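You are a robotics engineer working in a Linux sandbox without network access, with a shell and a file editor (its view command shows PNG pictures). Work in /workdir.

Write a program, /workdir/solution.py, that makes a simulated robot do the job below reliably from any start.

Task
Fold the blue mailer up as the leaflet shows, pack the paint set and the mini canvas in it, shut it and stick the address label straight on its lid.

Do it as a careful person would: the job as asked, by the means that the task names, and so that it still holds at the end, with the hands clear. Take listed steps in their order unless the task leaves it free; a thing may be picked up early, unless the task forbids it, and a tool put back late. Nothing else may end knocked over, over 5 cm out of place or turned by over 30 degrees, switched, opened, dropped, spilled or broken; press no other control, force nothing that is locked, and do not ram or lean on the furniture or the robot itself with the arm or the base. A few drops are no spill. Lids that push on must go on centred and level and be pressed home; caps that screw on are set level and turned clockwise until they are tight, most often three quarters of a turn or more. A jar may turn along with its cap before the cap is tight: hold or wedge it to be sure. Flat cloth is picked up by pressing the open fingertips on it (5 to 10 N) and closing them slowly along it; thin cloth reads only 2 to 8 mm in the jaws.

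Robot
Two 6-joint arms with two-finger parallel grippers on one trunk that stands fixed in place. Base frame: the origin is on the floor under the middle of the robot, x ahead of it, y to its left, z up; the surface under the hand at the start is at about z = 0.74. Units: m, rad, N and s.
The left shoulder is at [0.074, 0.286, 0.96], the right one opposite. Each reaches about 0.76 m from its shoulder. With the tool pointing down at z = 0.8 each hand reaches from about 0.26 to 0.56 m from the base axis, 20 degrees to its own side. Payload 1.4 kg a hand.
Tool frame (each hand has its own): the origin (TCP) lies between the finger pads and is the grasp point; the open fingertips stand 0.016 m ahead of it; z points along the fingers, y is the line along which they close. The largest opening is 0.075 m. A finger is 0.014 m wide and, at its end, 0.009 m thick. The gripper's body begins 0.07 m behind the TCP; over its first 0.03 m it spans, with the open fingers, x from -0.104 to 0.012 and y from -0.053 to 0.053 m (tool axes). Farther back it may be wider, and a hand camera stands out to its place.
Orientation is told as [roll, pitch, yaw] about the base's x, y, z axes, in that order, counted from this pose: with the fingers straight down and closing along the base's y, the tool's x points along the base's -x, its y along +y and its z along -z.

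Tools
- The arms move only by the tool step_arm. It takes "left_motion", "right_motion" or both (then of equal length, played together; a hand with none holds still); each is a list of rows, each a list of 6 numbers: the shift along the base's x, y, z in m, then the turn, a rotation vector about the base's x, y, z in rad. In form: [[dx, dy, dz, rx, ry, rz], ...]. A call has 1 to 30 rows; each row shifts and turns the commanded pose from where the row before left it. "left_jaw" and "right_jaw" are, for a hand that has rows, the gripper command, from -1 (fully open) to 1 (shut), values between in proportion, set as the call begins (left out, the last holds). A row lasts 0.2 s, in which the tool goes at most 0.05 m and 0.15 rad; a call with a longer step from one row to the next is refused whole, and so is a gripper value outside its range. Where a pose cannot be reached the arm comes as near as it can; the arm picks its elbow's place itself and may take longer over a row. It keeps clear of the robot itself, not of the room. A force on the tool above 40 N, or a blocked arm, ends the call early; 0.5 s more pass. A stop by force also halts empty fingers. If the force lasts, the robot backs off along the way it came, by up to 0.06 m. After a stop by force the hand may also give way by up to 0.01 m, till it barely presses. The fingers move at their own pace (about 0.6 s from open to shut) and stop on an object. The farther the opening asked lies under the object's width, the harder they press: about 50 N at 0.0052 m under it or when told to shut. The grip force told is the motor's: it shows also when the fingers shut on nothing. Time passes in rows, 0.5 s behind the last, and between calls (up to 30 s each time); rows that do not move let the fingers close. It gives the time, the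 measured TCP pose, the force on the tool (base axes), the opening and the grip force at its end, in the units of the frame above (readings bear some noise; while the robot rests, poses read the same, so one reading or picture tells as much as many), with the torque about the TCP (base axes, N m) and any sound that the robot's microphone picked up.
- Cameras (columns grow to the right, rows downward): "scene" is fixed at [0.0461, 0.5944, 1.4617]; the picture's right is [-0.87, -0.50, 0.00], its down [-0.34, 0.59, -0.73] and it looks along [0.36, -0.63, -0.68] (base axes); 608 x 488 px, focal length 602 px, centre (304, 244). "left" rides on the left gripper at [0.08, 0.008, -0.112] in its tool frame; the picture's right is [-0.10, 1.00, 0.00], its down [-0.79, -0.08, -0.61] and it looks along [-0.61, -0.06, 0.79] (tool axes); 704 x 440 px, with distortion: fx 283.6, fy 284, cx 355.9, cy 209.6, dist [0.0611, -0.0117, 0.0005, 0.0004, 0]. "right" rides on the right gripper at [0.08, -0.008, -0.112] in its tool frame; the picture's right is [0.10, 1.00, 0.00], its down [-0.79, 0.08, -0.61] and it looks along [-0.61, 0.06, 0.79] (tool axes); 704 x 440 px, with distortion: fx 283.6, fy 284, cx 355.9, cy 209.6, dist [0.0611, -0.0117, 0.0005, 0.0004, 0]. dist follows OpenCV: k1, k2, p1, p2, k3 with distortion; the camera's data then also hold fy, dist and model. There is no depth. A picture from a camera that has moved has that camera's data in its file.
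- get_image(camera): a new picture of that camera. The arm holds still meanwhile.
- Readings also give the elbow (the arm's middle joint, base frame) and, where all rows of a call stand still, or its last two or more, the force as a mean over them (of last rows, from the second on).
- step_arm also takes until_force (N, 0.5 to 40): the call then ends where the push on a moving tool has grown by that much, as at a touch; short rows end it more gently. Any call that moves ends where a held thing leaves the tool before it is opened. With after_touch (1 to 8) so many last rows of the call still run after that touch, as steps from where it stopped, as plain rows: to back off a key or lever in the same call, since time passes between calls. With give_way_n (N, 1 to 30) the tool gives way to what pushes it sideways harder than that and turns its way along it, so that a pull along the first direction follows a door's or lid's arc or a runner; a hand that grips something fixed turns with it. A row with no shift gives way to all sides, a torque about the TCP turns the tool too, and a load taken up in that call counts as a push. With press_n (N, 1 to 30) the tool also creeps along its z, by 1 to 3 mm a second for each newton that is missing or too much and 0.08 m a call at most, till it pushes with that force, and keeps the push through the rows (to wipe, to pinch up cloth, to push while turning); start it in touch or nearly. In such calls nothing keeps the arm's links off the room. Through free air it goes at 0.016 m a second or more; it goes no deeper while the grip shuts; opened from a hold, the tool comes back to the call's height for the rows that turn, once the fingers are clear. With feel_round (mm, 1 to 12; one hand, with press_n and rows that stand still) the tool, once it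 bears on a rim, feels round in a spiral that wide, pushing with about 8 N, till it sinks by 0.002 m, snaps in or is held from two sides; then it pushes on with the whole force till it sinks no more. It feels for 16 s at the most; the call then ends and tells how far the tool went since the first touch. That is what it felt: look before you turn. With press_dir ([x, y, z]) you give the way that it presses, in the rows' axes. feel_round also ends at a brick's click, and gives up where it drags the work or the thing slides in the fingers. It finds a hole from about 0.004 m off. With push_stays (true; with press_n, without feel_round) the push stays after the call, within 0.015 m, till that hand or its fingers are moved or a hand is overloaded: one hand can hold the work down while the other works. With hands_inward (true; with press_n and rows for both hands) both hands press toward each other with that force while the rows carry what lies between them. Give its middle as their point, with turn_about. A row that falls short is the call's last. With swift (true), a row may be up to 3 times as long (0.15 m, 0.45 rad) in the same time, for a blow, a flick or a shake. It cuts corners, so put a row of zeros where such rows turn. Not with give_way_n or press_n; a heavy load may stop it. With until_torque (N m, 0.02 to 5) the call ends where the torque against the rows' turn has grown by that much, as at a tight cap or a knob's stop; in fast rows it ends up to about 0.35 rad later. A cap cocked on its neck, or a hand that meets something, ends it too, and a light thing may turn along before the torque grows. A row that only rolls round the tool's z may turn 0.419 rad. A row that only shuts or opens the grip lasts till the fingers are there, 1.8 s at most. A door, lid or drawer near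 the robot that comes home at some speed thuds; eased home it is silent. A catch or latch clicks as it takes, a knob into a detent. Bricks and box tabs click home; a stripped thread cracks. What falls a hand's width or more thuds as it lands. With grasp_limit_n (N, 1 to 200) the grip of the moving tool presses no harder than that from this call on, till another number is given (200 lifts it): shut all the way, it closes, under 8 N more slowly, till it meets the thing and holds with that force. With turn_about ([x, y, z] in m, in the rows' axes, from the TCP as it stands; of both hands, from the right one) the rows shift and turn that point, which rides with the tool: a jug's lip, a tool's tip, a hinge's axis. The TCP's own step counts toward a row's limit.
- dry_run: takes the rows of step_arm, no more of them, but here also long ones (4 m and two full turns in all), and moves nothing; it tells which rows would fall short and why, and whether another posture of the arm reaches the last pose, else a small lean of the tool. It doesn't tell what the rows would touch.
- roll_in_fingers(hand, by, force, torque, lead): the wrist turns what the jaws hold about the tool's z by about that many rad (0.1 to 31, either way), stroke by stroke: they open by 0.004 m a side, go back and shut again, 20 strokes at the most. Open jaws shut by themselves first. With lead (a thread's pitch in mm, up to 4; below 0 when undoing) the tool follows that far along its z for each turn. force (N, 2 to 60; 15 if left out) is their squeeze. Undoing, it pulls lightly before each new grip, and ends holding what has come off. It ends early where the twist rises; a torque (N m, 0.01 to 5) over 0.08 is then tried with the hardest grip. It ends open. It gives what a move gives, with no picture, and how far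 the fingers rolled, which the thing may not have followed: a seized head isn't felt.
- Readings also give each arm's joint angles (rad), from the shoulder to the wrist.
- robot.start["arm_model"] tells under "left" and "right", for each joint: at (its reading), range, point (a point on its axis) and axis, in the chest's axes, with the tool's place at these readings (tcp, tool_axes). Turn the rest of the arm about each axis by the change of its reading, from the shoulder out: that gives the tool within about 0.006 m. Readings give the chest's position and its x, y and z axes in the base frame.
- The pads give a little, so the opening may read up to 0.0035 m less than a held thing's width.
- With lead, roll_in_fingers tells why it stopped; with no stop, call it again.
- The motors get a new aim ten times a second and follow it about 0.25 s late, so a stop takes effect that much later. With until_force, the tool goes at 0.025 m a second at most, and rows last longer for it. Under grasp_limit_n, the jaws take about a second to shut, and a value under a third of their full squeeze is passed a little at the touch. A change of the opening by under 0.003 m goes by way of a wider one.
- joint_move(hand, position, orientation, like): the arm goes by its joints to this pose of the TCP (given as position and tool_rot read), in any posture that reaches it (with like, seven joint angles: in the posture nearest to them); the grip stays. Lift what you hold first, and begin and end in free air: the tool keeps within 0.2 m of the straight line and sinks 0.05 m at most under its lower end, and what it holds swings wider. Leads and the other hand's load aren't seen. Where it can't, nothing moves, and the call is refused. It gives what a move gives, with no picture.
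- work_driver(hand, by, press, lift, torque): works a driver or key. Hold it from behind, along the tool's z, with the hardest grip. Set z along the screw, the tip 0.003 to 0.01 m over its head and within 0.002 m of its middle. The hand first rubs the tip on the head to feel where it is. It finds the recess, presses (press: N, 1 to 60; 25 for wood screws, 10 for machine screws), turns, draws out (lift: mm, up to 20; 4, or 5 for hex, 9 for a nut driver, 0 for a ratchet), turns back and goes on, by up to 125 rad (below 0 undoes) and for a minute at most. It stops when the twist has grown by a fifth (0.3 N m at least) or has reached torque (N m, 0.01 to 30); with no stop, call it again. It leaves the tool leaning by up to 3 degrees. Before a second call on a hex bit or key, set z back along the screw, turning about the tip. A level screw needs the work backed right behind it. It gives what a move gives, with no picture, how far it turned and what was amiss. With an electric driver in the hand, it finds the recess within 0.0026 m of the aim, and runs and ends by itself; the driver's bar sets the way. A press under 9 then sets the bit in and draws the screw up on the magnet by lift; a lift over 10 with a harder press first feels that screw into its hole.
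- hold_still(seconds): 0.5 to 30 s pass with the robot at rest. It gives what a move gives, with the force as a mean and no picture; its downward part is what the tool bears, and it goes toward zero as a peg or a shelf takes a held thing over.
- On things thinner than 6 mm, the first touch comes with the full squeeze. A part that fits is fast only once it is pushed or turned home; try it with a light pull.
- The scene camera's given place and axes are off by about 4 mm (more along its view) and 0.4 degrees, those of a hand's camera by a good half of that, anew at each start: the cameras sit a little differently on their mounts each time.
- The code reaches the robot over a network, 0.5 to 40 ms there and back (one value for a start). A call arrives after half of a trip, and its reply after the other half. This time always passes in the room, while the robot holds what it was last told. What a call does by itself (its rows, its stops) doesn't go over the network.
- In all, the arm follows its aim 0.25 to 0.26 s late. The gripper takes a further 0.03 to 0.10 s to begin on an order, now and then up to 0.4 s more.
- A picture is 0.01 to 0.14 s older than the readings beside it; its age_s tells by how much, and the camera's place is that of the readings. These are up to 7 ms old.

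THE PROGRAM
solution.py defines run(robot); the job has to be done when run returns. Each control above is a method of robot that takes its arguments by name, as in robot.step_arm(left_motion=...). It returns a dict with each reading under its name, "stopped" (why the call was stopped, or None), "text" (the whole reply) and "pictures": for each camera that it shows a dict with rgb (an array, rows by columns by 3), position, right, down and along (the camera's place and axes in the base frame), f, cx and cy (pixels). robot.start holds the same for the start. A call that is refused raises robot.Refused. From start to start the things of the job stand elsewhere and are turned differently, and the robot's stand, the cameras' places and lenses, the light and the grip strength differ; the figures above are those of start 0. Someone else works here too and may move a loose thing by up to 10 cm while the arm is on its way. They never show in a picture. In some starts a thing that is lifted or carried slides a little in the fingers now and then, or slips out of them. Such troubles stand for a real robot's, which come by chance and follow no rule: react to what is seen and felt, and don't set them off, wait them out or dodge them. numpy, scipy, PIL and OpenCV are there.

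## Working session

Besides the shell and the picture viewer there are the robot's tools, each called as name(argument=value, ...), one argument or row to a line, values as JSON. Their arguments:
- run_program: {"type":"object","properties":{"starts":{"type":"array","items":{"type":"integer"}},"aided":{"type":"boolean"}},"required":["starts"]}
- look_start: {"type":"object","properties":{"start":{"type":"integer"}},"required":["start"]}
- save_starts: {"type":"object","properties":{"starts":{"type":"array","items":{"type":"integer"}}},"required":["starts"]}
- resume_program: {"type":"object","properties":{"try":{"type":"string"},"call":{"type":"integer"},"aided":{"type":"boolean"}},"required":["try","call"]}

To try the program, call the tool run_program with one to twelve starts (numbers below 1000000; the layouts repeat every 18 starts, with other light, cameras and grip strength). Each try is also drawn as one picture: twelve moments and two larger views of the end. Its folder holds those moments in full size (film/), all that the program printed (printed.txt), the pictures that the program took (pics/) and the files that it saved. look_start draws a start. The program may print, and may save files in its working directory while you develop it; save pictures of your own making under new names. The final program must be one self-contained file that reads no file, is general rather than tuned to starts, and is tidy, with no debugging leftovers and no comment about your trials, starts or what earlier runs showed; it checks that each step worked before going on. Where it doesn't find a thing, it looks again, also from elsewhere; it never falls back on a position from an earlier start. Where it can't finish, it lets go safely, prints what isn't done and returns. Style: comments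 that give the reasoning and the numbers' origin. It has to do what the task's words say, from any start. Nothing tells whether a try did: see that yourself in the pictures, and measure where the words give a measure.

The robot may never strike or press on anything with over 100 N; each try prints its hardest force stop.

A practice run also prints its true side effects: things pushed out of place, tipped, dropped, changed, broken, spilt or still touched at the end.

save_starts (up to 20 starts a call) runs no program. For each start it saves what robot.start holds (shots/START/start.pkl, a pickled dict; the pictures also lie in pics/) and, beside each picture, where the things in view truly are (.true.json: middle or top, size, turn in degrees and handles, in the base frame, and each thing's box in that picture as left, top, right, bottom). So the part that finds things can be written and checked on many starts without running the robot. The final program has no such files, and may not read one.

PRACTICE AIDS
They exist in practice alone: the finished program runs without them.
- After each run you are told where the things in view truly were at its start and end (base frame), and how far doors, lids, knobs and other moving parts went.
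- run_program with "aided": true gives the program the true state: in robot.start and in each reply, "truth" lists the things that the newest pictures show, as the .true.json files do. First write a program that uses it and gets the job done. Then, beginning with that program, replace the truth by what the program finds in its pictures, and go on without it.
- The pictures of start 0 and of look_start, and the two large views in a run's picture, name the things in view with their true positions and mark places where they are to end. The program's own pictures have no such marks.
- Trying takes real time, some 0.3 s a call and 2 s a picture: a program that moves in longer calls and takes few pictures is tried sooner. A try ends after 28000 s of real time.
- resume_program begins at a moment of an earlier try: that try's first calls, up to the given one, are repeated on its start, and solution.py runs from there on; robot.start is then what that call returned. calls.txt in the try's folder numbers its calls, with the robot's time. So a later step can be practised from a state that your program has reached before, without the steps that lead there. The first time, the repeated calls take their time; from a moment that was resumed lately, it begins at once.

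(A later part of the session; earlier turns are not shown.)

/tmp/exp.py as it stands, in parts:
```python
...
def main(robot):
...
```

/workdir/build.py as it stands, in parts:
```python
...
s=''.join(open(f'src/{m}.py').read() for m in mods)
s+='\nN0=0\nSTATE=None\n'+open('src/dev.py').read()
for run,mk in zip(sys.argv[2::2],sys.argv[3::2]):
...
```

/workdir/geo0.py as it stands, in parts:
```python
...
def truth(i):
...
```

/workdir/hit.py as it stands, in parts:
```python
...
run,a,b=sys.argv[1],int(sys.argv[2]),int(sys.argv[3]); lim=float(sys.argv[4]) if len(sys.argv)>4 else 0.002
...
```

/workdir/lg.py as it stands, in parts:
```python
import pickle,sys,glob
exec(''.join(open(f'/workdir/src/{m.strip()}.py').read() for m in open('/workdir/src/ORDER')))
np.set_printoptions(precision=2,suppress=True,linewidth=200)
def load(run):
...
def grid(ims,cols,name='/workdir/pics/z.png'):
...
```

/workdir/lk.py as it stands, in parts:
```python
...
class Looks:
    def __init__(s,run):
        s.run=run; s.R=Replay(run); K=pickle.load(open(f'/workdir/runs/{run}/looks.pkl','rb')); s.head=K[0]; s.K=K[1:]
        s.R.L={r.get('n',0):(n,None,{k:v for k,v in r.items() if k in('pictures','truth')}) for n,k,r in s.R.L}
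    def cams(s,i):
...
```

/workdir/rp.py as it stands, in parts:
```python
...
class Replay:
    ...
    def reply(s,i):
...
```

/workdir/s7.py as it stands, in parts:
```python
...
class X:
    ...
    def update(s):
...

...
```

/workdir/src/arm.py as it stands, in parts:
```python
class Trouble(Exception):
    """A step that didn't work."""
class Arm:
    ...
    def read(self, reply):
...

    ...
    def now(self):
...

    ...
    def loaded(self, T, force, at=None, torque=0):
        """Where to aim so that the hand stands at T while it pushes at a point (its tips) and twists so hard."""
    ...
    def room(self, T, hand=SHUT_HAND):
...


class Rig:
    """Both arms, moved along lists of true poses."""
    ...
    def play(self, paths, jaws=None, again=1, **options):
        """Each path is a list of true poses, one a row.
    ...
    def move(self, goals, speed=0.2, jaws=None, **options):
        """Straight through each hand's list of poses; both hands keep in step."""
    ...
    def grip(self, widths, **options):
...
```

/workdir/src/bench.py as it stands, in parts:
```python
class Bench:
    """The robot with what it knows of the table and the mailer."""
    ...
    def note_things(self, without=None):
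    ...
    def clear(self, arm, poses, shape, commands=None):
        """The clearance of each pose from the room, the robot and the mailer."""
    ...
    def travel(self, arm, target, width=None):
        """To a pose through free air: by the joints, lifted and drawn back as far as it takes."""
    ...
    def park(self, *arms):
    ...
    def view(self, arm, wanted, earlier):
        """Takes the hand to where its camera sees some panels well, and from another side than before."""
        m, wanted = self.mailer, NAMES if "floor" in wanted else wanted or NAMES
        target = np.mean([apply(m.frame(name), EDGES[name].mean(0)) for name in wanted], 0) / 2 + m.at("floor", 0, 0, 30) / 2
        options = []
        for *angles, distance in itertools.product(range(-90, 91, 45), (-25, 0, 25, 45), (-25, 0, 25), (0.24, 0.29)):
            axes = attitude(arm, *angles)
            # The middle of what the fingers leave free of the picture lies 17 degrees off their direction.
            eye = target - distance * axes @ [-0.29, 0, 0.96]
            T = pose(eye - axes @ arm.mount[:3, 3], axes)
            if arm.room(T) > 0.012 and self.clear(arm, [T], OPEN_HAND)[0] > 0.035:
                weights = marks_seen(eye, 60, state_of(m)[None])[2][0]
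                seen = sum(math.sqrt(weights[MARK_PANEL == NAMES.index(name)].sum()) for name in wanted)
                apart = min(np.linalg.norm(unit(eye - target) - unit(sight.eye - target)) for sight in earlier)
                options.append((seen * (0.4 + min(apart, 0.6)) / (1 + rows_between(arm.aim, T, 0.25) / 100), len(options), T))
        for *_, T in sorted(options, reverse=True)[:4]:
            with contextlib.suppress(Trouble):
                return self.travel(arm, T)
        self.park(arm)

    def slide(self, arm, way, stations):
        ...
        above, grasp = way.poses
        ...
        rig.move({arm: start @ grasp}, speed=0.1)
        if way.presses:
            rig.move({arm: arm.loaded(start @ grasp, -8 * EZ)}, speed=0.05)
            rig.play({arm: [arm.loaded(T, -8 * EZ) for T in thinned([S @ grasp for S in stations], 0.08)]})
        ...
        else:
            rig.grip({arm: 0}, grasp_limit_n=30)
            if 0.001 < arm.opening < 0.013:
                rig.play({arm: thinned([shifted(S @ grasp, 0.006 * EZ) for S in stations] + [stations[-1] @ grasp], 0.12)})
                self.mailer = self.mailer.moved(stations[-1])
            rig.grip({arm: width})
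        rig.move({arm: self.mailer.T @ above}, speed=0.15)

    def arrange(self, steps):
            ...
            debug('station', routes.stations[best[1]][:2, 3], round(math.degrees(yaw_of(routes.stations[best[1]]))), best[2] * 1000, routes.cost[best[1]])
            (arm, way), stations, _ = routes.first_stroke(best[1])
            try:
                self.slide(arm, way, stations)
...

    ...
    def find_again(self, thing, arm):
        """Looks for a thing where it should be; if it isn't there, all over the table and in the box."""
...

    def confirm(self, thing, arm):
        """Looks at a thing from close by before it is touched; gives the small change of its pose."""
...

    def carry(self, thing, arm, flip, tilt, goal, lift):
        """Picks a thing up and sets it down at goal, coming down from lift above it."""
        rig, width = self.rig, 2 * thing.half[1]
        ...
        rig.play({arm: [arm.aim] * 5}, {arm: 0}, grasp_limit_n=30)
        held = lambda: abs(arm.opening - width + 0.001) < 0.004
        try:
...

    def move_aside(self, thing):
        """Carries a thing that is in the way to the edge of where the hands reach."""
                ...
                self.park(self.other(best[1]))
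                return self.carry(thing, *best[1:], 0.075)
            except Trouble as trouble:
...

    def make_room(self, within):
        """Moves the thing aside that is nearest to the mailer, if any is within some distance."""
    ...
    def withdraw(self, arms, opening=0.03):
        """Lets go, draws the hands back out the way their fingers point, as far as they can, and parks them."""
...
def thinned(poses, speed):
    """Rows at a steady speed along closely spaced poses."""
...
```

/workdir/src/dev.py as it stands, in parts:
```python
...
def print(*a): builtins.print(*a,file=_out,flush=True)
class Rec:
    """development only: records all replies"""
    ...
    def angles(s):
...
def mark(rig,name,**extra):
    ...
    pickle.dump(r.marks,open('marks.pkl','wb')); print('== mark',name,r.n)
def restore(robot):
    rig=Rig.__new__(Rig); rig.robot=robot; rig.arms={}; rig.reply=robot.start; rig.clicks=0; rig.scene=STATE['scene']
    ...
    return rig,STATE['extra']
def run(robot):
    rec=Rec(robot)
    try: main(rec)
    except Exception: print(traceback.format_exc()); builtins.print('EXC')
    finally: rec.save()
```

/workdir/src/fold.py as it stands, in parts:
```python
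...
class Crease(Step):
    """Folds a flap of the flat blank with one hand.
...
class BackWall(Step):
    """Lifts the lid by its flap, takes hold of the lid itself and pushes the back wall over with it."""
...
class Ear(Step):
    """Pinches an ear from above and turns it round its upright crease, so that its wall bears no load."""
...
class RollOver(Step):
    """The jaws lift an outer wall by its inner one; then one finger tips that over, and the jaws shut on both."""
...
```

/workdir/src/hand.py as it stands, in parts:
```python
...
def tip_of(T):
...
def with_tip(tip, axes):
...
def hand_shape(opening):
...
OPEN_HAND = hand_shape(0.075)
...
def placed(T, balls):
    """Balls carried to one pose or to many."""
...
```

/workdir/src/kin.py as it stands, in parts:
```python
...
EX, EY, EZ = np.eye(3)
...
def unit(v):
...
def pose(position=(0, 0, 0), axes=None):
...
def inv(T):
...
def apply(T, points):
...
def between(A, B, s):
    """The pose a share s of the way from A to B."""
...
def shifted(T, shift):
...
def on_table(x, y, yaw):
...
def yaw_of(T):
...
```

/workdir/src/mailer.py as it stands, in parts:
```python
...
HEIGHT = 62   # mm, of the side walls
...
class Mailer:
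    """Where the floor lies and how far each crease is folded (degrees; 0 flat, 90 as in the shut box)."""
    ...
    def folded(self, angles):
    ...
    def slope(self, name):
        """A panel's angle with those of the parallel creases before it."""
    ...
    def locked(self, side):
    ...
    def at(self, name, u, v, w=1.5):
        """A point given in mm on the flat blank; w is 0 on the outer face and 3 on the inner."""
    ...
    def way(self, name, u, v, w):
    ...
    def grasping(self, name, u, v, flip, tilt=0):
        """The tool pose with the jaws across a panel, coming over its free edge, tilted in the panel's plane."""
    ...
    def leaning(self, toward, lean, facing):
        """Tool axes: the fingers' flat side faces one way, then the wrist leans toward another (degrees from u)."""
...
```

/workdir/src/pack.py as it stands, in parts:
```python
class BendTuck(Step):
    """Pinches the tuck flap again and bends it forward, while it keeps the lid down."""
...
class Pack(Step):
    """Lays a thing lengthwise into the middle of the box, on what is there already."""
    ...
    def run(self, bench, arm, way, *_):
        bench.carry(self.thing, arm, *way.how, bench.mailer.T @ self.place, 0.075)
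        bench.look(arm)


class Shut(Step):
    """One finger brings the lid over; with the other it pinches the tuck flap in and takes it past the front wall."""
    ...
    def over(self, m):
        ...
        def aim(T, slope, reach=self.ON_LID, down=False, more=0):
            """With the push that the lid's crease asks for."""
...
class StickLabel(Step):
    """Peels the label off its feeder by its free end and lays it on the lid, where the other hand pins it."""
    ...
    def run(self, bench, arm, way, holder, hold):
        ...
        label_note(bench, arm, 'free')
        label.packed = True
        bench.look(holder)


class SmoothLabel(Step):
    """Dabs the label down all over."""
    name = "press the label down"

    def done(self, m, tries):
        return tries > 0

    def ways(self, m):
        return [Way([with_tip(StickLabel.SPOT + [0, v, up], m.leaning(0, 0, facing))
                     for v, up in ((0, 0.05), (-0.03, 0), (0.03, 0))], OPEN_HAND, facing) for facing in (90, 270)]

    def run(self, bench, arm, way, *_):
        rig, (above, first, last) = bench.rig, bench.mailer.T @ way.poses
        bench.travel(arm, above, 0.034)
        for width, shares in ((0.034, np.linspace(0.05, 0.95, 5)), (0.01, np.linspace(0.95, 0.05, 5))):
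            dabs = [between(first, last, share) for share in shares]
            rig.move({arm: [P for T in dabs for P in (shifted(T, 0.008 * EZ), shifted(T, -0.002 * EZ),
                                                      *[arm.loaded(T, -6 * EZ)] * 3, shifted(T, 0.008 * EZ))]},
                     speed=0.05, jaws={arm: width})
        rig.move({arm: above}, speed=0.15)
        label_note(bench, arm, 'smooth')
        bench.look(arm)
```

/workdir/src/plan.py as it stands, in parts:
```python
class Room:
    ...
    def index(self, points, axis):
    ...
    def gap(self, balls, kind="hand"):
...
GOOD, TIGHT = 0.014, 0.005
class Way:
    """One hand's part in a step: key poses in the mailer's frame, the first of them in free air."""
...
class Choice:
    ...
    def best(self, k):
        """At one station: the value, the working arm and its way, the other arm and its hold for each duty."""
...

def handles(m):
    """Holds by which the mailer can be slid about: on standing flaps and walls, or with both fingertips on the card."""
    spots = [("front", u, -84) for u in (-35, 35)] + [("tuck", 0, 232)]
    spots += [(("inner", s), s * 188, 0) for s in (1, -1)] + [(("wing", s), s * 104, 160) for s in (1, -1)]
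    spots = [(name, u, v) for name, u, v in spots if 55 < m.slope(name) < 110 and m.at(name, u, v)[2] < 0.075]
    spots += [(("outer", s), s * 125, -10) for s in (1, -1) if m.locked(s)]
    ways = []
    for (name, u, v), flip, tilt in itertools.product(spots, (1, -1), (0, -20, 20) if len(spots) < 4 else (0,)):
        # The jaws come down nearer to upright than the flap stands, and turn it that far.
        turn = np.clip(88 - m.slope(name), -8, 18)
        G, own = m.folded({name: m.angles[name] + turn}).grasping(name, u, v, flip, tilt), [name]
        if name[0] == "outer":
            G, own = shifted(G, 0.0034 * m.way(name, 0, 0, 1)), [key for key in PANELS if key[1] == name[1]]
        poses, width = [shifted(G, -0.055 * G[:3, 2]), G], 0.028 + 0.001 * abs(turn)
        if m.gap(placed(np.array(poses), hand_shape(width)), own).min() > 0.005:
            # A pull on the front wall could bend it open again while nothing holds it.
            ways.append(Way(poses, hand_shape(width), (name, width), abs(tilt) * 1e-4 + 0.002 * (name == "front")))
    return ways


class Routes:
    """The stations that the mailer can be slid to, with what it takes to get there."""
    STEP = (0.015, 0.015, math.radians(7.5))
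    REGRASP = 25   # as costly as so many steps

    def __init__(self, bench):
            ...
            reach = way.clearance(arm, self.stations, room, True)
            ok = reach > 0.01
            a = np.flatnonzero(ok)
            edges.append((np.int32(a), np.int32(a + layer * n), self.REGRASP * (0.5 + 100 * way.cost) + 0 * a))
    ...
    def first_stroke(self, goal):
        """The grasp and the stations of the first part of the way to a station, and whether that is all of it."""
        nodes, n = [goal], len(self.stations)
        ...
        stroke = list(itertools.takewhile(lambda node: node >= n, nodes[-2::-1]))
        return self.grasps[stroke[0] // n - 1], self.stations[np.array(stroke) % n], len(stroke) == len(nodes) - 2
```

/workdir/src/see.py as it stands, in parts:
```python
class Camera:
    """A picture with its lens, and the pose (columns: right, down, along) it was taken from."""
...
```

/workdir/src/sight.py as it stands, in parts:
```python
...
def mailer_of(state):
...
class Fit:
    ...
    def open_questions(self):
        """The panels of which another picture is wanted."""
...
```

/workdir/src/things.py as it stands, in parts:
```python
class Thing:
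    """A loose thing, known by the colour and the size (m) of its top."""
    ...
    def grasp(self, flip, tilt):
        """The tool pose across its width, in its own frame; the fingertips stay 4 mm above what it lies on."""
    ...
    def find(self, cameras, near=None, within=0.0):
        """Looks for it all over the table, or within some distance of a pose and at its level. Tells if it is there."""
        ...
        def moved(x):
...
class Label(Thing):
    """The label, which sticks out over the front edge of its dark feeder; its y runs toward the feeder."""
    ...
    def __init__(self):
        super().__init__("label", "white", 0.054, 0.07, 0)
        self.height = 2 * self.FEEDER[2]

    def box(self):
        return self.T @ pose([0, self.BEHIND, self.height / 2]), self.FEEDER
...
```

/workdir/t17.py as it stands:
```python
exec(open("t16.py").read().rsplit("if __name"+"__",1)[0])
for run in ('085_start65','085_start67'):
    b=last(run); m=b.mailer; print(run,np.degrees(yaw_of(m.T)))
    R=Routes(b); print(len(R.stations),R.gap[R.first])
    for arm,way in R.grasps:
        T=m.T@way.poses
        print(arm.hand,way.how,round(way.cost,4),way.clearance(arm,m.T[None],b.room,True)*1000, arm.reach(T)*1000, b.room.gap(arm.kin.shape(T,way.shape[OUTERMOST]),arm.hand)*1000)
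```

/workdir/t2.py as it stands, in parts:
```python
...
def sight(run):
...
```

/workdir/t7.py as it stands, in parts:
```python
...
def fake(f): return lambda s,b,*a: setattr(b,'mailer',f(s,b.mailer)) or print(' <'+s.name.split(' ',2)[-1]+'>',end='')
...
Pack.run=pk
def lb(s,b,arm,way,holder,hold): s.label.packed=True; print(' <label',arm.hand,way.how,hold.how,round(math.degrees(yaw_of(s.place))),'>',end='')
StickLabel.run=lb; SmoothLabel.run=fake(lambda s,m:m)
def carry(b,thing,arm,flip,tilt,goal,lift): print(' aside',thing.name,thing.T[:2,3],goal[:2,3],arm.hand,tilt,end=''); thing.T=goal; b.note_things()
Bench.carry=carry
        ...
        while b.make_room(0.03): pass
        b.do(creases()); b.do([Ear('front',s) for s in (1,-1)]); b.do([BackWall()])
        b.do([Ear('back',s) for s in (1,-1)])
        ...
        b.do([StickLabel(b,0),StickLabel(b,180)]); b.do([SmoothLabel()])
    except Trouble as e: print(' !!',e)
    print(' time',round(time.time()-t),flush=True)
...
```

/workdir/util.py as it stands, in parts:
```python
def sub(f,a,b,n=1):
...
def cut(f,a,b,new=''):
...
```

```bash
cd /workdir && export OMP_NUM_THREADS=1 OPENBLAS_NUM_THREADS=1 && cat src/see.py && grep -n "def match_outlines" -A32 src/blank.py && grep -n "def mosaic" -A16 src/*.py | head -30; grep -l "mark j" runs/0[78]*/out.txt
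```

```text
class Camera:
    """A picture with its lens, and the pose (columns: right, down, along) it was taken from."""

    def __init__(self, picture):
        self.rgb = np.asarray(picture["rgb"])
        self.f = np.array([picture["f"], picture.get("fy", picture["f"])])
        # The given centre counts from the picture's corner, numpy from the first pixel's middle.
        self.centre = np.array([picture["cx"], picture["cy"]]) - 0.5
        self.dist = np.array(picture.get("dist", np.zeros(5)), float)
        axes = np.array([picture["right"], picture["down"], picture["along"]], float).T
        self.T = pose(picture["position"], Rotation.from_matrix(axes).as_matrix())
        self.given, self.arm = self.T, None
        self.hidden, self.colours = np.zeros(self.rgb.shape[:2], np.uint8), {}

    @property
    def chroma(self):
        return self.rgb[..., 2].astype(np.float32) - self.rgb[..., 0]

    @property
    def blue(self):
        return self.chroma / (self.rgb[..., 2].astype(np.float32) + self.rgb[..., 0] + 20)

    def shows(self, colour):
        """1 where the picture has a colour, else 0. The limits lie between what the things show in any light."""
        if not self.colours:
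            blue, light = self.blue, self.rgb.max(-1)
            # Colour casts and glare differ, so the other colours are told from the table as it looks in this picture.
            table = np.median(np.r_[blue[(blue < -0.06) & (light > 85)][::7], -0.12])
            warm = blue < 0.5 * table
            grey, orange = ~warm & (blue < 0.2), (blue < 1.4 * table - 0.04) & (light > 85)
            masks = {"card": blue > 0.22, "wood": warm & ~orange & (light > 85), "orange": orange,
                     "white": grey & (light > 135), "dark": grey & (light < 125)}
            self.colours = {name: np.packbits(mask & (self.hidden == 0)) for name, mask in masks.items()}
        return np.unpackbits(self.colours[colour], count=self.hidden.size).reshape(self.hidden.shape).astype(np.float32)

    def hide(self, balls):
        """Marks what lies behind the hull of some balls."""
        depth = (balls[:, :3] - self.T[:3, 3]) @ self.T[:3, 2]
        balls = balls[depth > 0.02]
        # The balls cut the corners of the fingers' roots, which are nearest to the hand's camera.
        margin = np.interp(depth[depth > 0.02], [0.08, 0.14], [0.008, 0.002])[:, None, None]
        if len(balls):
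            ring = np.array([(math.cos(a), math.sin(a), 0) for a in np.arange(8) * np.pi / 4]) @ self.T[:3, :3].T
            pixels = self.project(balls[:, None, :3] + (balls[:, None, 3:] + margin) * ring).reshape(-1, 2)
            cv2.fillConvexPoly(self.hidden, cv2.convexHull(pixels.astype(np.int32)), 1)

    def project(self, points, T=None):
        T = self.T if T is None else T
        p = (np.asarray(points, float) - T[:3, 3]) @ T[:3, :3]
        z = np.maximum(p[..., 2], 1e-3)
        x, y = p[..., 0] / z, p[..., 1] / z
        k1, k2, p1, p2, k3 = self.dist
        r2 = np.minimum(x * x + y * y, 3.0)   # the polynomial holds inside the picture only
        g = 1 + r2 * (k1 + r2 * (k2 + r2 * k3))
        out = np.stack([x * g + 2 * p1 * x * y + p2 * (r2 + 2 * x * x),
                        y * g + p1 * (r2 + 2 * y * y) + 2 * p2 * x * y], -1)
        return out * self.f + self.centre

    def rays(self, pixels):
        K = np.array([[self.f[0], 0, self.centre[0]], [0, self.f[1], self.centre[1]], [0, 0, 1]])
        p = cv2.undistortPoints(np.asarray(pixels, float).reshape(-1, 1, 2), K, self.dist).reshape(-1, 2)
        return np.c_[p, np.ones(len(p))] @ self.T[:3, :3].T

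    def on_plane(self, pixels, z):
        d = self.rays(pixels)
        return self.T[:3, 3] + d * ((z - self.T[2, 3]) / d[:, 2])[:, None]

    def inside(self, pixels, border=2):
        h, w = self.rgb.shape[:2]
        return ((pixels[..., 0] > border) & (pixels[..., 0] < w - 1 - border)
                & (pixels[..., 1] > border) & (pixels[..., 1] < h - 1 - border))


def sample(image, pixels):
    p = np.asarray(pixels, np.float32)
    flat = p.reshape(-1, p.shape[-2], 2) if p.ndim > 2 else p[None]
    out = cv2.remap(image, flat[..., 0], flat[..., 1], cv2.INTER_LINEAR, borderMode=cv2.BORDER_REPLICATE)
    return out.reshape(p.shape[:-1] + image.shape[2:])
87:def match_outlines(layers, cell, corner, band, turn):
88-    """The place on the table where some outlines best fit their maps of evidence, and how well (0 to 1)."""
89-    half = math.ceil(max(np.linalg.norm(outline, axis=1).max() for outline, _ in layers) / cell) + band
90-    best = (0.0, None)
91-    for yaw in np.radians(np.arange(0, 360, turn)):
92-        score = 0
93-        for outline, evidence in layers:
94-            inside = np.zeros((2 * half + 1,) * 2, np.uint8)
95-            corners = (outline @ rot(yaw * EZ)[:2, :2].T / cell + half)[:, ::-1]
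96-            cv2.fillPoly(inside, [np.round(corners * 16).astype(np.int32)], 1, shift=4)
97-            # Evidence inside the outline counts for it, evidence in a band round it against it.
98-            around = cv2.dilate(inside, np.ones((2 * band + 1,) * 2)) - inside
99-            template = (inside / inside.sum() - around / around.sum()) / 2 / len(layers)
100-            score = score + cv2.filter2D(np.float32(evidence), -1, template, borderType=cv2.BORDER_CONSTANT)
101-        at = np.unravel_index(score.argmax(), score.shape)
102-        if score[at] > best[0]:
103-            best = (score[at], on_table(*(corner + np.array(at) * cell), yaw))
104-    return best[1], best[0]
105-
106-
107-def find_blank(cameras):
108-    """The flat blank's pose to within a centimetre or two, and how well it fits."""
109-    cell, corner = 0.006, np.array([-0.1, -0.6])
110-    evidence = sum(table_map(c, card_evidence(c), cell, corner, (160, 200)) for c in cameras)
111-    return match_outlines([(OUTLINE, np.clip(evidence, -1, 1))], cell, corner, 4, 3)
112-
113-
114-GRID = np.array([(x, y, 0) for x in np.arange(-0.24, 0.24, 0.01) for y in np.arange(-0.14, 0.29, 0.01)])
115-GRID_SIGN = np.array([cv2.pointPolygonTest(OUTLINE.astype(np.float32), (x, y), False) for x, y, _ in GRID])
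116-
117-
118-def locate_camera(camera, blank, doubt):
119-    """The camera's pose against the flat blank, with its covariance; None if too little of the rim shows.
src/blank.py:76:def mosaic(cameras, images, cell, corner, shape, z):
src/blank.py-77-    """The mean of some images as seen from above; near and steep views count most."""
src/blank.py-78-    points = np.dstack([*(np.indices(shape) * cell + np.reshape(corner, (2, 1, 1))), np.full(shape, z)])
src/blank.py-79-    total, weights = 0, 1e-9
src/blank.py-80-    for camera, image in zip(cameras, images):
src/blank.py-81-        sharpness = (camera.T[2, 3] - z) * camera.f[0] ** 2 / np.linalg.norm(points - camera.T[:3, 3], axis=-1) ** 3
src/blank.py-82-        total = total + np.abs(sharpness) * table_map(camera, image, cell, corner, shape, z)
src/blank.py-83-        weights = weights + np.abs(sharpness) * table_map(camera, np.float32(1 - camera.hidden), cell, corner, shape, z)
src/blank.py-84-    return total / weights
src/blank.py-85-
src/blank.py-86-
src/blank.py-87-def match_outlines(layers, cell, corner, band, turn):
src/blank.py-88-    """The place on the table where some outlines best fit their maps of evidence, and how well (0 to 1)."""
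src/blank.py-89-    half = math.ceil(max(np.linalg.norm(outline, axis=1).max() for outline, _ in layers) / cell) + band
src/blank.py-90-    best = (0.0, None)
src/blank.py-91-    for yaw in np.radians(np.arange(0, 360, turn)):
src/blank.py-92-        score = 0
runs/084_start56/out.txt
runs/085_start74/out.txt
```

```bash
cd /workdir && export OMP_NUM_THREADS=1 OPENBLAS_NUM_THREADS=1 && cat lk.py | head -30; cat > t18.py <<'E'
exec(open('lg.py').read())
q=[]
def debug(*a): q.append(round(a[-1],2))
run='085_start74'
L=load(run); P={r.get('n'):r for n,k,r in L}; K=pickle.load(open(f'runs/{run}/looks.pkl','rb')); things=K[0]['things']; ims=[]
for k in K[-6:]:
    cams=[]
    for n,c,T,h in k['cams']:
        cam=Camera(P[n]['pictures'][c]); cam.T=T; cam.hidden=np.unpackbits(h,count=cam.hidden.size).reshape(cam.hidden.shape); cams.append(cam)
    m=Mailer(*k['after']); lab=Label(); lab.T=things[2]; q.clear(); f=lab.find(cams,lab.T,0.03)
    t=Thing('label','white',0.054,0.07,0); g=t.find(cams,m.T@pose(StickLabel.SPOT),0.03)
    print(k['by'],[c[1] for c in k['cams']],q,f,g,(((inv(m.T)@t.T)[:3,3]*1000).round(1),np.degrees(yaw_of(inv(m.T)@t.T))) if g else '')
    ims+=[c.rgb for c in cams[:2]]
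grid(ims[-6:],2)
E
python3 t18.py
```

```text
exec(open('rp.py').read())
class Looks:
    def __init__(s,run):
        s.run=run; s.R=Replay(run); K=pickle.load(open(f'/workdir/runs/{run}/looks.pkl','rb')); s.head=K[0]; s.K=K[1:]
        s.R.L={r.get('n',0):(n,None,{k:v for k,v in r.items() if k in('pictures','truth')}) for n,k,r in s.R.L}
    def cams(s,i):
        out=[]
        for n,c,T,h in s.K[i]['cams']:
            cam=Camera(s.R.reply(n)['pictures'][c]); cam.T=T; cam.hidden=np.unpackbits(h,count=cam.hidden.size).reshape(cam.hidden.shape); cam.arm=None if c=='scene' else c; out.append(cam)
        return out
def draw(cam,m,col=(255,255,0),im=None):
    im=cam.rgb.copy() if im is None else im
    for name in PANELS:
        P=apply(m.frame(name),along_outline(PANELS[name][3],0.01))
        if ((P-cam.T[:3,3])@cam.T[:3,2]).min()>0.02: cv2.polylines(im,[(cam.project(P)*16).astype(np.int32)],True,col,1,cv2.LINE_AA,4)
    return im
Pack.run ['right', 'scene'] [0.35, 0.5] False True (array([-12.3,  -5.5,  62. ]), np.float64(-88.94977780126081))
Bench.arrange ['left', 'scene'] [0.26, 0.48] False True (array([13.3, 13.4, 62. ]), np.float64(-80.054750870381))
Shut.run ['left', 'scene'] [0.2, 0.13] False False 
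StickLabel.run ['left', 'scene'] [0.29, 0.65] False True (array([20.5,  5.3, 62. ]), np.float64(1.017561736885877))
SmoothLabel.run ['left', 'scene'] [0.27, 0.61] False True (array([17.5,  6.5, 62. ]), np.float64(0.2802391807154027))
finish ['scene'] [0.24, 0.67] False True (array([17.4,  7.2, 62. ]), np.float64(-0.06276319564819026))
```

View /workdir/pics/z.png

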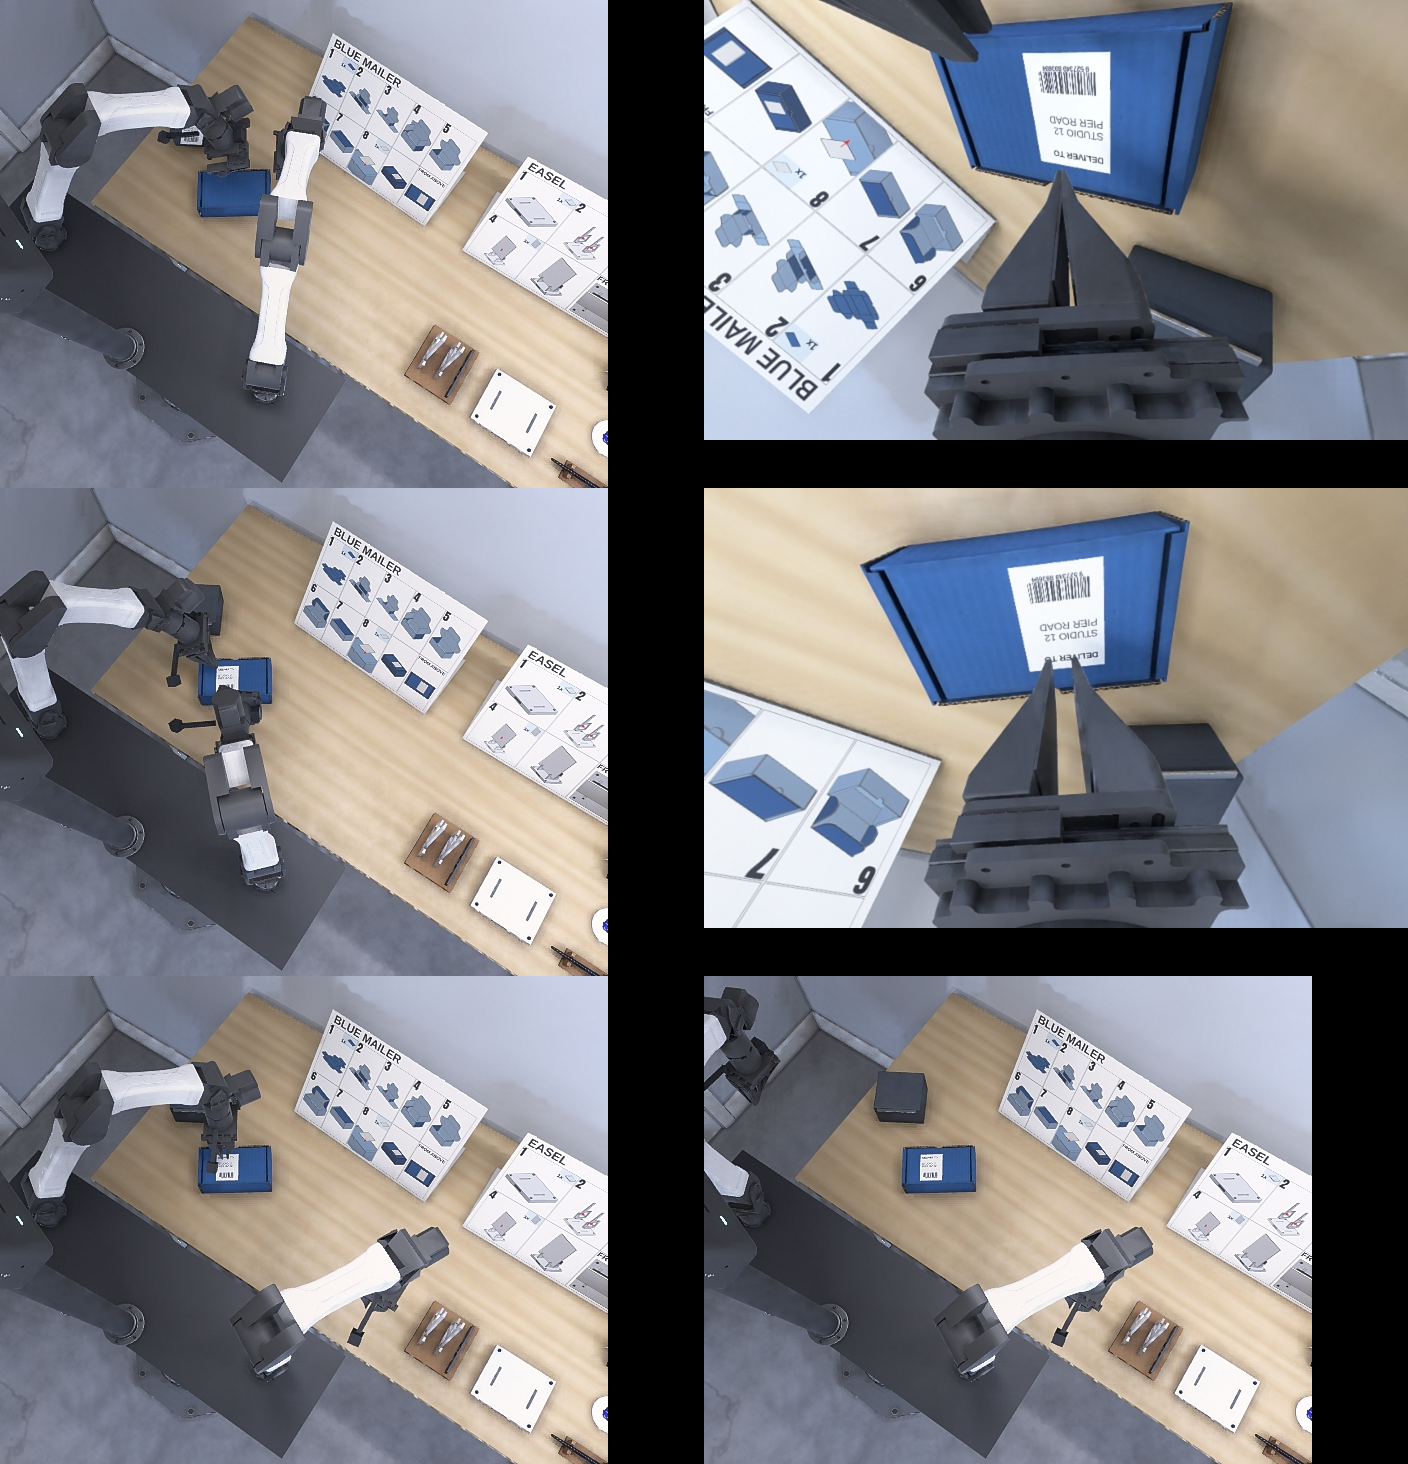

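```bash
cd /workdir && export OMP_NUM_THREADS=1 OPENBLAS_NUM_THREADS=1 && python3 - <<'E'
from util import *
# handles
cut('src/plan.py','def handles(m):','class Routes:','''def handles(m):
    """Holds by which the mailer can be slid about: on standing flaps and walls."""
    spots = [("front", u, -84) for u in (-35, 35)] + [("tuck", 0, 232)]
    spots += [(("inner", s), s * 188, 0) for s in (1, -1)] + [(("wing", s), s * 104, 160) for s in (1, -1)]
    spots = [(name, u, v) for name, u, v in spots if 55 < m.slope(name) < 110 and m.at(name, u, v)[2] < 0.075]
    walls = [(("outer", s), s * 125, -15) for s in (1, -1) if m.locked(s)]
    tilts = (0, -18, 18, -36, 36) if len(walls) == 2 else (0, -20, 20) if len(spots) < 4 else (0,)
    ways = []
    for (name, u, v), flip, tilt in itertools.product(spots + walls, (1, -1), tilts):
        # The jaws come down nearer to upright than the flap stands, and turn it that far.
        turn = np.clip(88 - m.slope(name), -8, 18)
        G, own = m.folded({name: m.angles[name] + turn}).grasping(name, u, v, flip, tilt), [name]
        if name[0] == "outer":
            G = shifted(G, 0.0034 * m.way(name, 0, 0, 1))
            own += [(part, name[1]) for part in ("top", "inner", "front ear", "back ear")]
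        poses, width = np.array([shifted(G, -0.055 * G[:3, 2]), G]), 0.028 + 0.001 * abs(turn)
        if m.gap(placed(np.r_[poses, [poses.mean(0)]], hand_shape(width)), own).min() > 0.005:
            # A pull on the front wall could bend it open again while nothing holds it.
            ways.append(Way(poses, hand_shape(width), (name, width), abs(tilt) * 1e-4 + 0.002 * (name == "front")))
    return ways


''')
sub('src/plan.py','''            ok = reach > 0.01
''','''            # Where the mailer lies now, a grasp that is just possible is better than none.
            ok = reach > np.where(np.linalg.norm(self.stations - bench.mailer.T, axis=(1, 2)) < 0.04, TIGHT, 0.01)
''')
cut('src/bench.py','''        if way.presses:
            rig.move({arm: arm.loaded(start @ grasp''','''        rig.move({arm: self.mailer.T @ above}''','''        rig.grip({arm: 0}, grasp_limit_n=30)
        if 0.001 < arm.opening < 0.013:
            rig.play({arm: thinned([shifted(S @ grasp, 0.006 * EZ) for S in stations] + [stations[-1] @ grasp], 0.12)})
            self.mailer = self.mailer.moved(stations[-1])
        rig.grip({arm: width})
''')
sub('src/bench.py','''            (arm, way), stations, _ = routes.first_stroke(best[1])
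''','''            (arm, way), stations = routes.first_stroke(best[1])
            debug('   slide', arm.hand, way.how[0], len(stations))
''')
sub('src/plan.py','''way to a station, and whether that is all of it."""''','''way to a station."""''')
sub('src/plan.py',''' % n], len(stroke) == len(nodes) - 2''',''' % n]''')
cut('src/bench.py','''        held = lambda: abs(arm.opening''','''    def move_aside''','''
        def held():
            return abs(arm.opening - width + 0.001) < 0.004

        try:
            if held():
                rig.move({arm: shifted(G, 0.075 * EZ)}, speed=0.12)
                arm.load = placed(inv(G) @ thing.T, np.pad(np.vstack([thing.outline, thing.outline / 2]), ((0, 0), (0, 2))))
            self.note_things(without=thing)
            # If the way to the goal turns out to be barred, the thing is put back where it was.
            for place, G in ((goal, goal @ thing.grasp(flip, tilt)), (thing.T, G)):
                with contextlib.suppress(Trouble):
                    if held():
                        self.travel(arm, shifted(G, 0.075 * EZ))
                    if held():
                        rig.move({arm: shifted(G, 0.015 * EZ)}, speed=0.1)
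                        rig.move({arm: G}, speed=0.04)
                if not held():
                    raise Trouble(f"the {thing.name} isn't in the hand")
                if np.linalg.norm(tip_of(arm.now()) - tip_of(G)) < 0.012:
                    break
                rig.move({arm: shifted(arm.aim, max(0, G[2, 3] + 0.075 - arm.aim[2, 3]) * EZ)}, speed=0.1)
            rig.grip({arm: width + 0.008})
            rig.move({arm: shifted(G, 0.075 * EZ)}, speed=0.12)
            thing.T = place
        finally:
            arm.load = arm.load[:0]
            self.find_again(thing, arm)

''')
sub('src/bench.py','''    def carry(self, thing, arm, flip, tilt, goal, lift):
        """Picks a thing up and sets it down at goal, coming down from lift above it."""''','''    def carry(self, thing, arm, flip, tilt, goal):
        """Picks a thing up and sets it down at goal; 0.075 m up, it passes over the box's walls."""''')
sub('src/bench.py',"return self.carry(thing, *best[1:], 0.075)","return self.carry(thing, *best[1:])")
sub('src/pack.py',"bench.mailer.T @ self.place, 0.075)","bench.mailer.T @ self.place)")
sub('t7.py',"def carry(b,thing,arm,flip,tilt,goal,lift)","def carry(b,thing,arm,flip,tilt,goal)")
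# label check
sub('src/pack.py','''        label.packed = True
        bench.look(holder)
''','''        bench.look(holder)
        label.packed = bench.find_stuck_label(holder)
''')
sub('src/bench.py','''    def confirm(self, thing, arm):''','''    def find_stuck_label(self, arm):
        """Looks for the label on the lid, a second time with the hands out of the way. Tells if it is there."""
        lid = shifted(self.mailer.T, HEIGHT / 1000 * EZ)
        for again in (False, True):
            if again:
                self.park()
                self.view(arm, ["lid"], [])
            if self.label.stuck.find([self.rig.look(name) for name in (arm.hand, "scene")], lid, 0.05):
                return True
        return False

    def confirm(self, thing, arm):''')
sub('src/bench.py','''apart = min(np.linalg.norm(unit(eye - target) - unit(sight.eye - target)) for sight in earlier)''','''apart = min((np.linalg.norm(unit(eye - target) - unit(sight.eye - target)) for sight in earlier), default=1)''')
sub('src/things.py','''        self.height = 2 * self.FEEDER[2]
''','''        self.height = 2 * self.FEEDER[2]
        self.stuck = Thing("label", "white", *2 * self.half)   # the same once it is on the lid
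''')
cut('src/pack.py','class SmoothLabel(Step):',None,'''class SmoothLabel(Step):
    """Dabs the label down all over."""
    name = "press the label down"

    def __init__(self, bench):
        self.bench, self.pressed = bench, False

    def done(self, m, tries):
        return self.pressed

    def ways(self, m):
        middle = np.r_[apply(inv(self.bench.mailer.T), self.bench.label.stuck.T[:3, 3])[:2], HEIGHT / 1000]
        # The fingers keep to the lid, whose front edge is 0.046 m from its middle.
        front, back = np.clip(middle[1] + np.array([-0.03, 0.03]), -0.04, 0.042) - middle[1]
        return [Way([with_tip(middle + [0, v, up], m.leaning(*slant, facing)) for v, up in ((0, 0.05), (front, 0), (back, 0))],
                    OPEN_HAND, (slant, facing), 3e-4 * slant[1])
                for slant in [(0, 0)] + list(itertools.product((90, 270), (15, 30))) for facing in (90, 270)]

    def run(self, bench, arm, way, *_):
        rig, (above, first, last) = bench.rig, bench.mailer.T @ way.poses
        bench.travel(arm, above, 0.034)
        for width, shares in ((0.034, np.linspace(0.05, 0.95, 5)), (0.01, np.linspace(0.95, 0.05, 5))):
            dabs = [between(first, last, share) for share in shares]
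            rig.move({arm: [P for T in dabs for P in (shifted(T, 0.008 * EZ), shifted(T, -0.002 * EZ),
                                                      *[arm.loaded(T, -6 * EZ)] * 3, shifted(T, 0.008 * EZ))]},
                     speed=0.05, jaws={arm: width})
        rig.move({arm: above}, speed=0.15)
        self.pressed = True
        label_note(bench, arm, 'smooth')
        bench.look(arm, "lid")
        bench.label.packed = bench.find_stuck_label(arm)
''')
open('src/job.py','w').write('''

def stages(bench):
    """The job as groups of steps; within a group the order is free.

    Flaps are easiest to crease while the blank lies flat, so those of the later pictures are creased first.
    """
    sides = (1, -1)
    creases = [Crease("front", 59.2, (-30, 30), 162, 90, 12), Crease("tuck", 52.3, (-25, 25))]
    creases += [Crease(("top", side), 64.7, (-22, 22)) for side in sides]
    creases += [Crease(("wing", side), 51, (163.7,), 159) for side in sides]
    paint_set, canvas = bench.goods
    labels = [StickLabel(bench, turn) for turn in (0, 180)]
    return [creases, [Ear("front", side) for side in sides], [BackWall()], [Ear("back", side) for side in sides],
            [RollOver(side) for side in sides], [BendTuck()],
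            [Pack(bench, paint_set, 0)], [Pack(bench, canvas, paint_set.height)],
            [Shut(labels)], labels, [SmoothLabel(bench)]]


def faults(bench):
    """What the last pictures show to be wrong with the finished parcel."""
    m, label = bench.mailer, bench.label
    askew = abs((math.degrees(yaw_of(inv(m.T) @ label.stuck.T)) + 45) % 90 - 45)
    checks = {"the lid has come open": m.slope("lid") < 170, "the label isn't on the lid": not label.packed,
              f"the label is {askew:.0f} degrees askew": askew > 5}
    return [fault for fault, found in checks.items() if found]


def run(robot):
    bench = Bench(Rig(robot))
    left = stages(bench)
    try:
        bench.survey()
        while bench.make_room(0.03):
            pass
        while left:
            bench.do(left[0])
            del left[0]
        print("; ".join(faults(bench)) or "The mailer is folded, packed, shut and labelled.")
    except (Trouble, robot.Refused) as trouble:
        names = dict.fromkeys(step.name for steps in left for step in steps)
        print(f"Stopped because {trouble}. Not done: {', '.join(names)}.")
    finally:
        bench.withdraw(bench.arms)
''')
open('src/ORDER','a').write('job\n')
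sub('src/dev.py','''def run(robot):
    rec=Rec(robot)
    try: main(rec)''','''job=run
def run(robot):
    rec=Rec(robot)
    try: job(rec)''')
cut('src/dev.py','def restore(robot):','job=run')
E
cp x.py x_085.py; cat > x.py <<'E'

def short(n):
    w=n[12:].split(); s={'left':-1,'right':1}.get(w[0])
    k=' '.join(w[1:] if s else w); k={'front wall':'front','back wall':'back','tuck flap':'tuck','lid wing':'wing','outer wall':'outer','wall top':'top','inner wall':'inner'}.get(k,k)
    return (k,s) if s else k
def nm(k): return k.replace(' ','') if isinstance(k,str) else k[0].replace(' ear','E')+'+-'[k[1]<0]
def debug(*a): print(*[round(float(v),3) if isinstance(v,(float,np.floating)) else v for v in a])
def aided(b): return 'blue mailer' in b.rig.robot.truth
def sounds(b):
    r=b.rig.robot; k=getattr(r,'heard',0) if 'heard' in r.__dict__ else 0; r.heard=len(r.log)
    return ' '.join(l for _,_,x in r.log[k:] for l in x.get('text','').splitlines() if 'sound' in l.lower() or 'click' in l.lower())
def debug_look(b,arm,*a):
    debug('  ',*a,(tip_of(inv(b.mailer.T)@arm.now())*1000).round(1),arm.force.round(0),b.rig.robot.angles())
LOOKS=[]
def true_mailer(b,since):
    r=b.rig.robot; m=r.truth['blue mailer']; yaw=np.radians(m['yaw']); B=b.mailer.T
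    if np.cos(yaw)*B[0,0]+np.sin(yaw)*B[1,0]<0: yaw+=np.pi
    return b.G@on_table(*m['centre'][:2],yaw),{short(n):t['now'] for n,t in r.truth.items() if 'now' in t and t['n']>=since}
def debug_fit(b,fit,count):
    import sys
    r=b.rig.robot; e=''; rec=dict(cams=[(s.camera.n,s.camera.arm.hand if s.camera.arm else 'scene',s.calibrated,np.packbits(s.camera.hidden)) for s in fit.sights],before=(mailer_of(fit.expected).T,mailer_of(fit.expected).angles),fit=(fit.mailer.T,fit.mailer.angles),loose=[n for n,l in zip(NAMES,fit.loose) if l],count=count,n=r.n,by=sys._getframe(2).f_code.co_qualname)
    ch=' '.join(f'{nm(k)}={v:.0f}' for k,v in fit.mailer.angles.items() if k in rec['loose'] or abs(v-rec['before'][1][k])>8)
    if aided(b):
        T,A=true_mailer(b,r.n-1); d=inv(T)@fit.mailer.T; true=Mailer(T,fit.mailer.angles|A); rec.update(after=(T,true.angles),seen=list(A),tilt=r.truth['blue mailer']['tilt'],G=b.G)
        p=1000*np.linalg.norm(d[:2,3]); y=np.degrees(yaw_of(d))
        bad=[f'{nm(k)}:{true.slope(k):.0f}/{fit.mailer.slope(k):.0f}' for k in A if k[0]!='top' and abs(true.slope(k)-fit.mailer.slope(k))>8 and not (k[0]=='inner' and true.locked(k[1]) and fit.mailer.locked(k[1]))]
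        if p>4 or abs(y)>2: bad.insert(0,f'pos {p:.0f},{y:.0f}')
        e=('ERR '+' '.join(bad) if bad else '')+' | '+r.angles()+(f" tilt {rec['tilt']}" if rec['tilt']>2 else '')
    LOOKS.append(rec); debug('   look',count,f'{fit.misfit:.2f}',fit.mailer.T[:2,3].round(3),round(np.degrees(yaw_of(fit.mailer.T))),ch,'?'+','.join(map(nm,fit.open_questions())) if fit.open_questions() else '',e,sounds(b))
def debug_found(b,thing):
    r=b.rig.robot; t=[v for n,v in r.truth.items() if n.endswith(thing.name) and 'centre' in v]; p=apply(inv(b.mailer.T),thing.T[:3,3])*1000
    debug('   find',thing.name,p.round(),'packed'*int(thing.packed),*([((thing.T[:3,3]-apply(b.G,t[0]['centre']))*1000).round()[:2],round((np.degrees(yaw_of(inv(b.G)@thing.T))-t[0]['yaw']+45)%90-45),t[0]['tilt'] or '',r.n-t[0]['n']] if t else []))
def keep(b,name):
    mark(b.rig,name,B=b.mailer.T,G=b.G,angles=b.mailer.angles,heights=b.room.heights.astype(np.float16),table=b.room.table,things=[t.T for t in b.things],packed=[t.packed for t in b.things]); print('  t',round(b.rig.reply['t']),'cpu',round(time.process_time()))
def label_note(b,arm,*a):
    r=b.rig.robot; t=r.truth.get('address label'); M=b.mailer.T
    if t: debug('  ',*a,(tip_of(inv(M)@arm.now())*1000).round(),round(arm.opening*1000,1),(apply(inv(M)@b.G,t['centre'])*1000).round(),round((t['yaw']-np.degrees(yaw_of(inv(b.G)@M)))%180,1),t['tilt'],r.n-t['n'],sounds(b))
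def ang(b,*names): return [b.rig.robot.truth.get('blue mailer '+n,{}).get('now') for n in names]
def debug_side(b,arm,side,*a):
    s='right ' if side>0 else 'left '
    debug('  ',*a,ang(b,s+'outer wall',s+'wall top',s+'inner wall'),round(arm.opening*1000,1),round(arm.squeeze),round(arm.force[2]),sounds(b))
def debug_lid(b,arm,*a):
    M=b.mailer.T; T=inv(M)@arm.now(); y=T[:3,1]*np.sign(T[1,1])
    debug('  ',*a,ang(b,'back wall','lid','tuck flap','left lid wing','right lid wing','front wall'),((tip_of(T)+y*arm.opening/2)*1000).round()[1:],(arm.force@M[:3,:3]).round(),round(arm.opening*1000),round(arm.squeeze),(apply(inv(M)@b.G,b.rig.robot.truth['blue mailer']['centre'])*1000).round()[:2] if aided(b) else '',sounds(b))
E
cat > e55.py <<'E'
_survey,_do,_look=Bench.survey,Bench.do,Rig.look
def survey(b):
    b.G=np.eye(4); b.stage=0; _survey(b); LOOKS.append(dict(scene=b.rig.scene,things=[t.T for t in b.things]))
    if aided(b):
        B,_=true_mailer(b,0); b.G=b.mailer.T@inv(B)
        for t in b.things: debug_found(b,t)
def do(b,steps):
    keep(b,'abcdefghijklmnop'[b.stage]); b.stage+=1
    try: _do(b,steps)
    except Trouble: keep(b,'z'); raise
def look(rig,name):
    c=_look(rig,name); c.n=rig.robot.n; return c
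Bench.survey,Bench.do,Rig.look=survey,do,look
E
python3 - <<'E'
from util import *
s=open('/workdir/t7.py').read(); i=s.index("        b.do(creases())"); j=s.index("    except Trouble as e")
s=s[:i]+"        for steps in stages(b): b.do(steps)\n"+s[j:]
s=s.replace("s.label.packed=True;","s.label.packed=True; s.label.stuck.T=b.mailer.T@s.place;").replace("SmoothLabel.run=fake(lambda s,m:m)","SmoothLabel.run=fake(lambda s,m:setattr(s,'pressed',1) or m)")
open('/workdir/t7.py','w').write(s)
E
./b e55 && timeout 500 python3 t7.py 084_start56 085_start67 && python3 t17.py | tail -50 | awk '$0!~/\[-/' 
```

```text
 084_start56 <top flap> <top flap> slide r ('inner', -1) 21 <front flap> <tuck flap> <wing flap> <wing flap> slide r ('inner', -1) 8 <front ear in> slide r ('inner', -1) 14 <front ear in> slide r ('wing', 1) 11 <back wall> slide r ('inner', 1) 2 <back ear in> slide r ('inner', 1) 15 <back ear in> <side wall over> slide r ('outer', 1) 6 <side wall over> <tuck flap> < pack the paint set right (1, 0) > < pack the canvas right (1, -12) > slide r ('outer', -1) 6 <lid> <label right (0, 1, 35) (None, (np.float64(360.0), 30), 90) 180 > <label down> time 48

 085_start67 <top flap> slide l ('inner', 1) 12 <front flap> <tuck flap> <wing flap> <wing flap> slide r ('wing', -1) 6 <top flap> slide l ('inner', -1) 12 <front ear in> slide l ('inner', -1) 11 <front ear in> slide l ('wing', -1) 11 <back wall> slide r ('inner', -1) 4 <back ear in> slide r ('inner', -1) 11 <back ear in> <side wall over> <side wall over> slide l ('outer', 1) 2 <tuck flap> < pack the paint set right (1, -36) > < pack the canvas right (1, -12) > slide l ('outer', 1) 7 <lid> <label left (0, -1, 35) (None, (np.float64(180.0), 30), 90) 180 > <label down> time 46
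MB 560
085_start65 80.40175967508763
24208 0.05630802735686302
085_start67 100.09661965398253
28985 0.1493823081254959
left ('front', np.float64(0.028400000000000005)) 0.0056 [7.86] [27.76  7.86] [141.5 125.1]
left ('front', np.float64(0.028400000000000005)) 0.0056 [60.19] [66.9  60.19] [140.49 129.64]
```

```bash
cd /workdir && cp -r src old/src_086 && du -sh runs && df -h . | tail -1
```

```text
7.6G	runs
/dev/vda        252G  9.1G   73G  12% /
```

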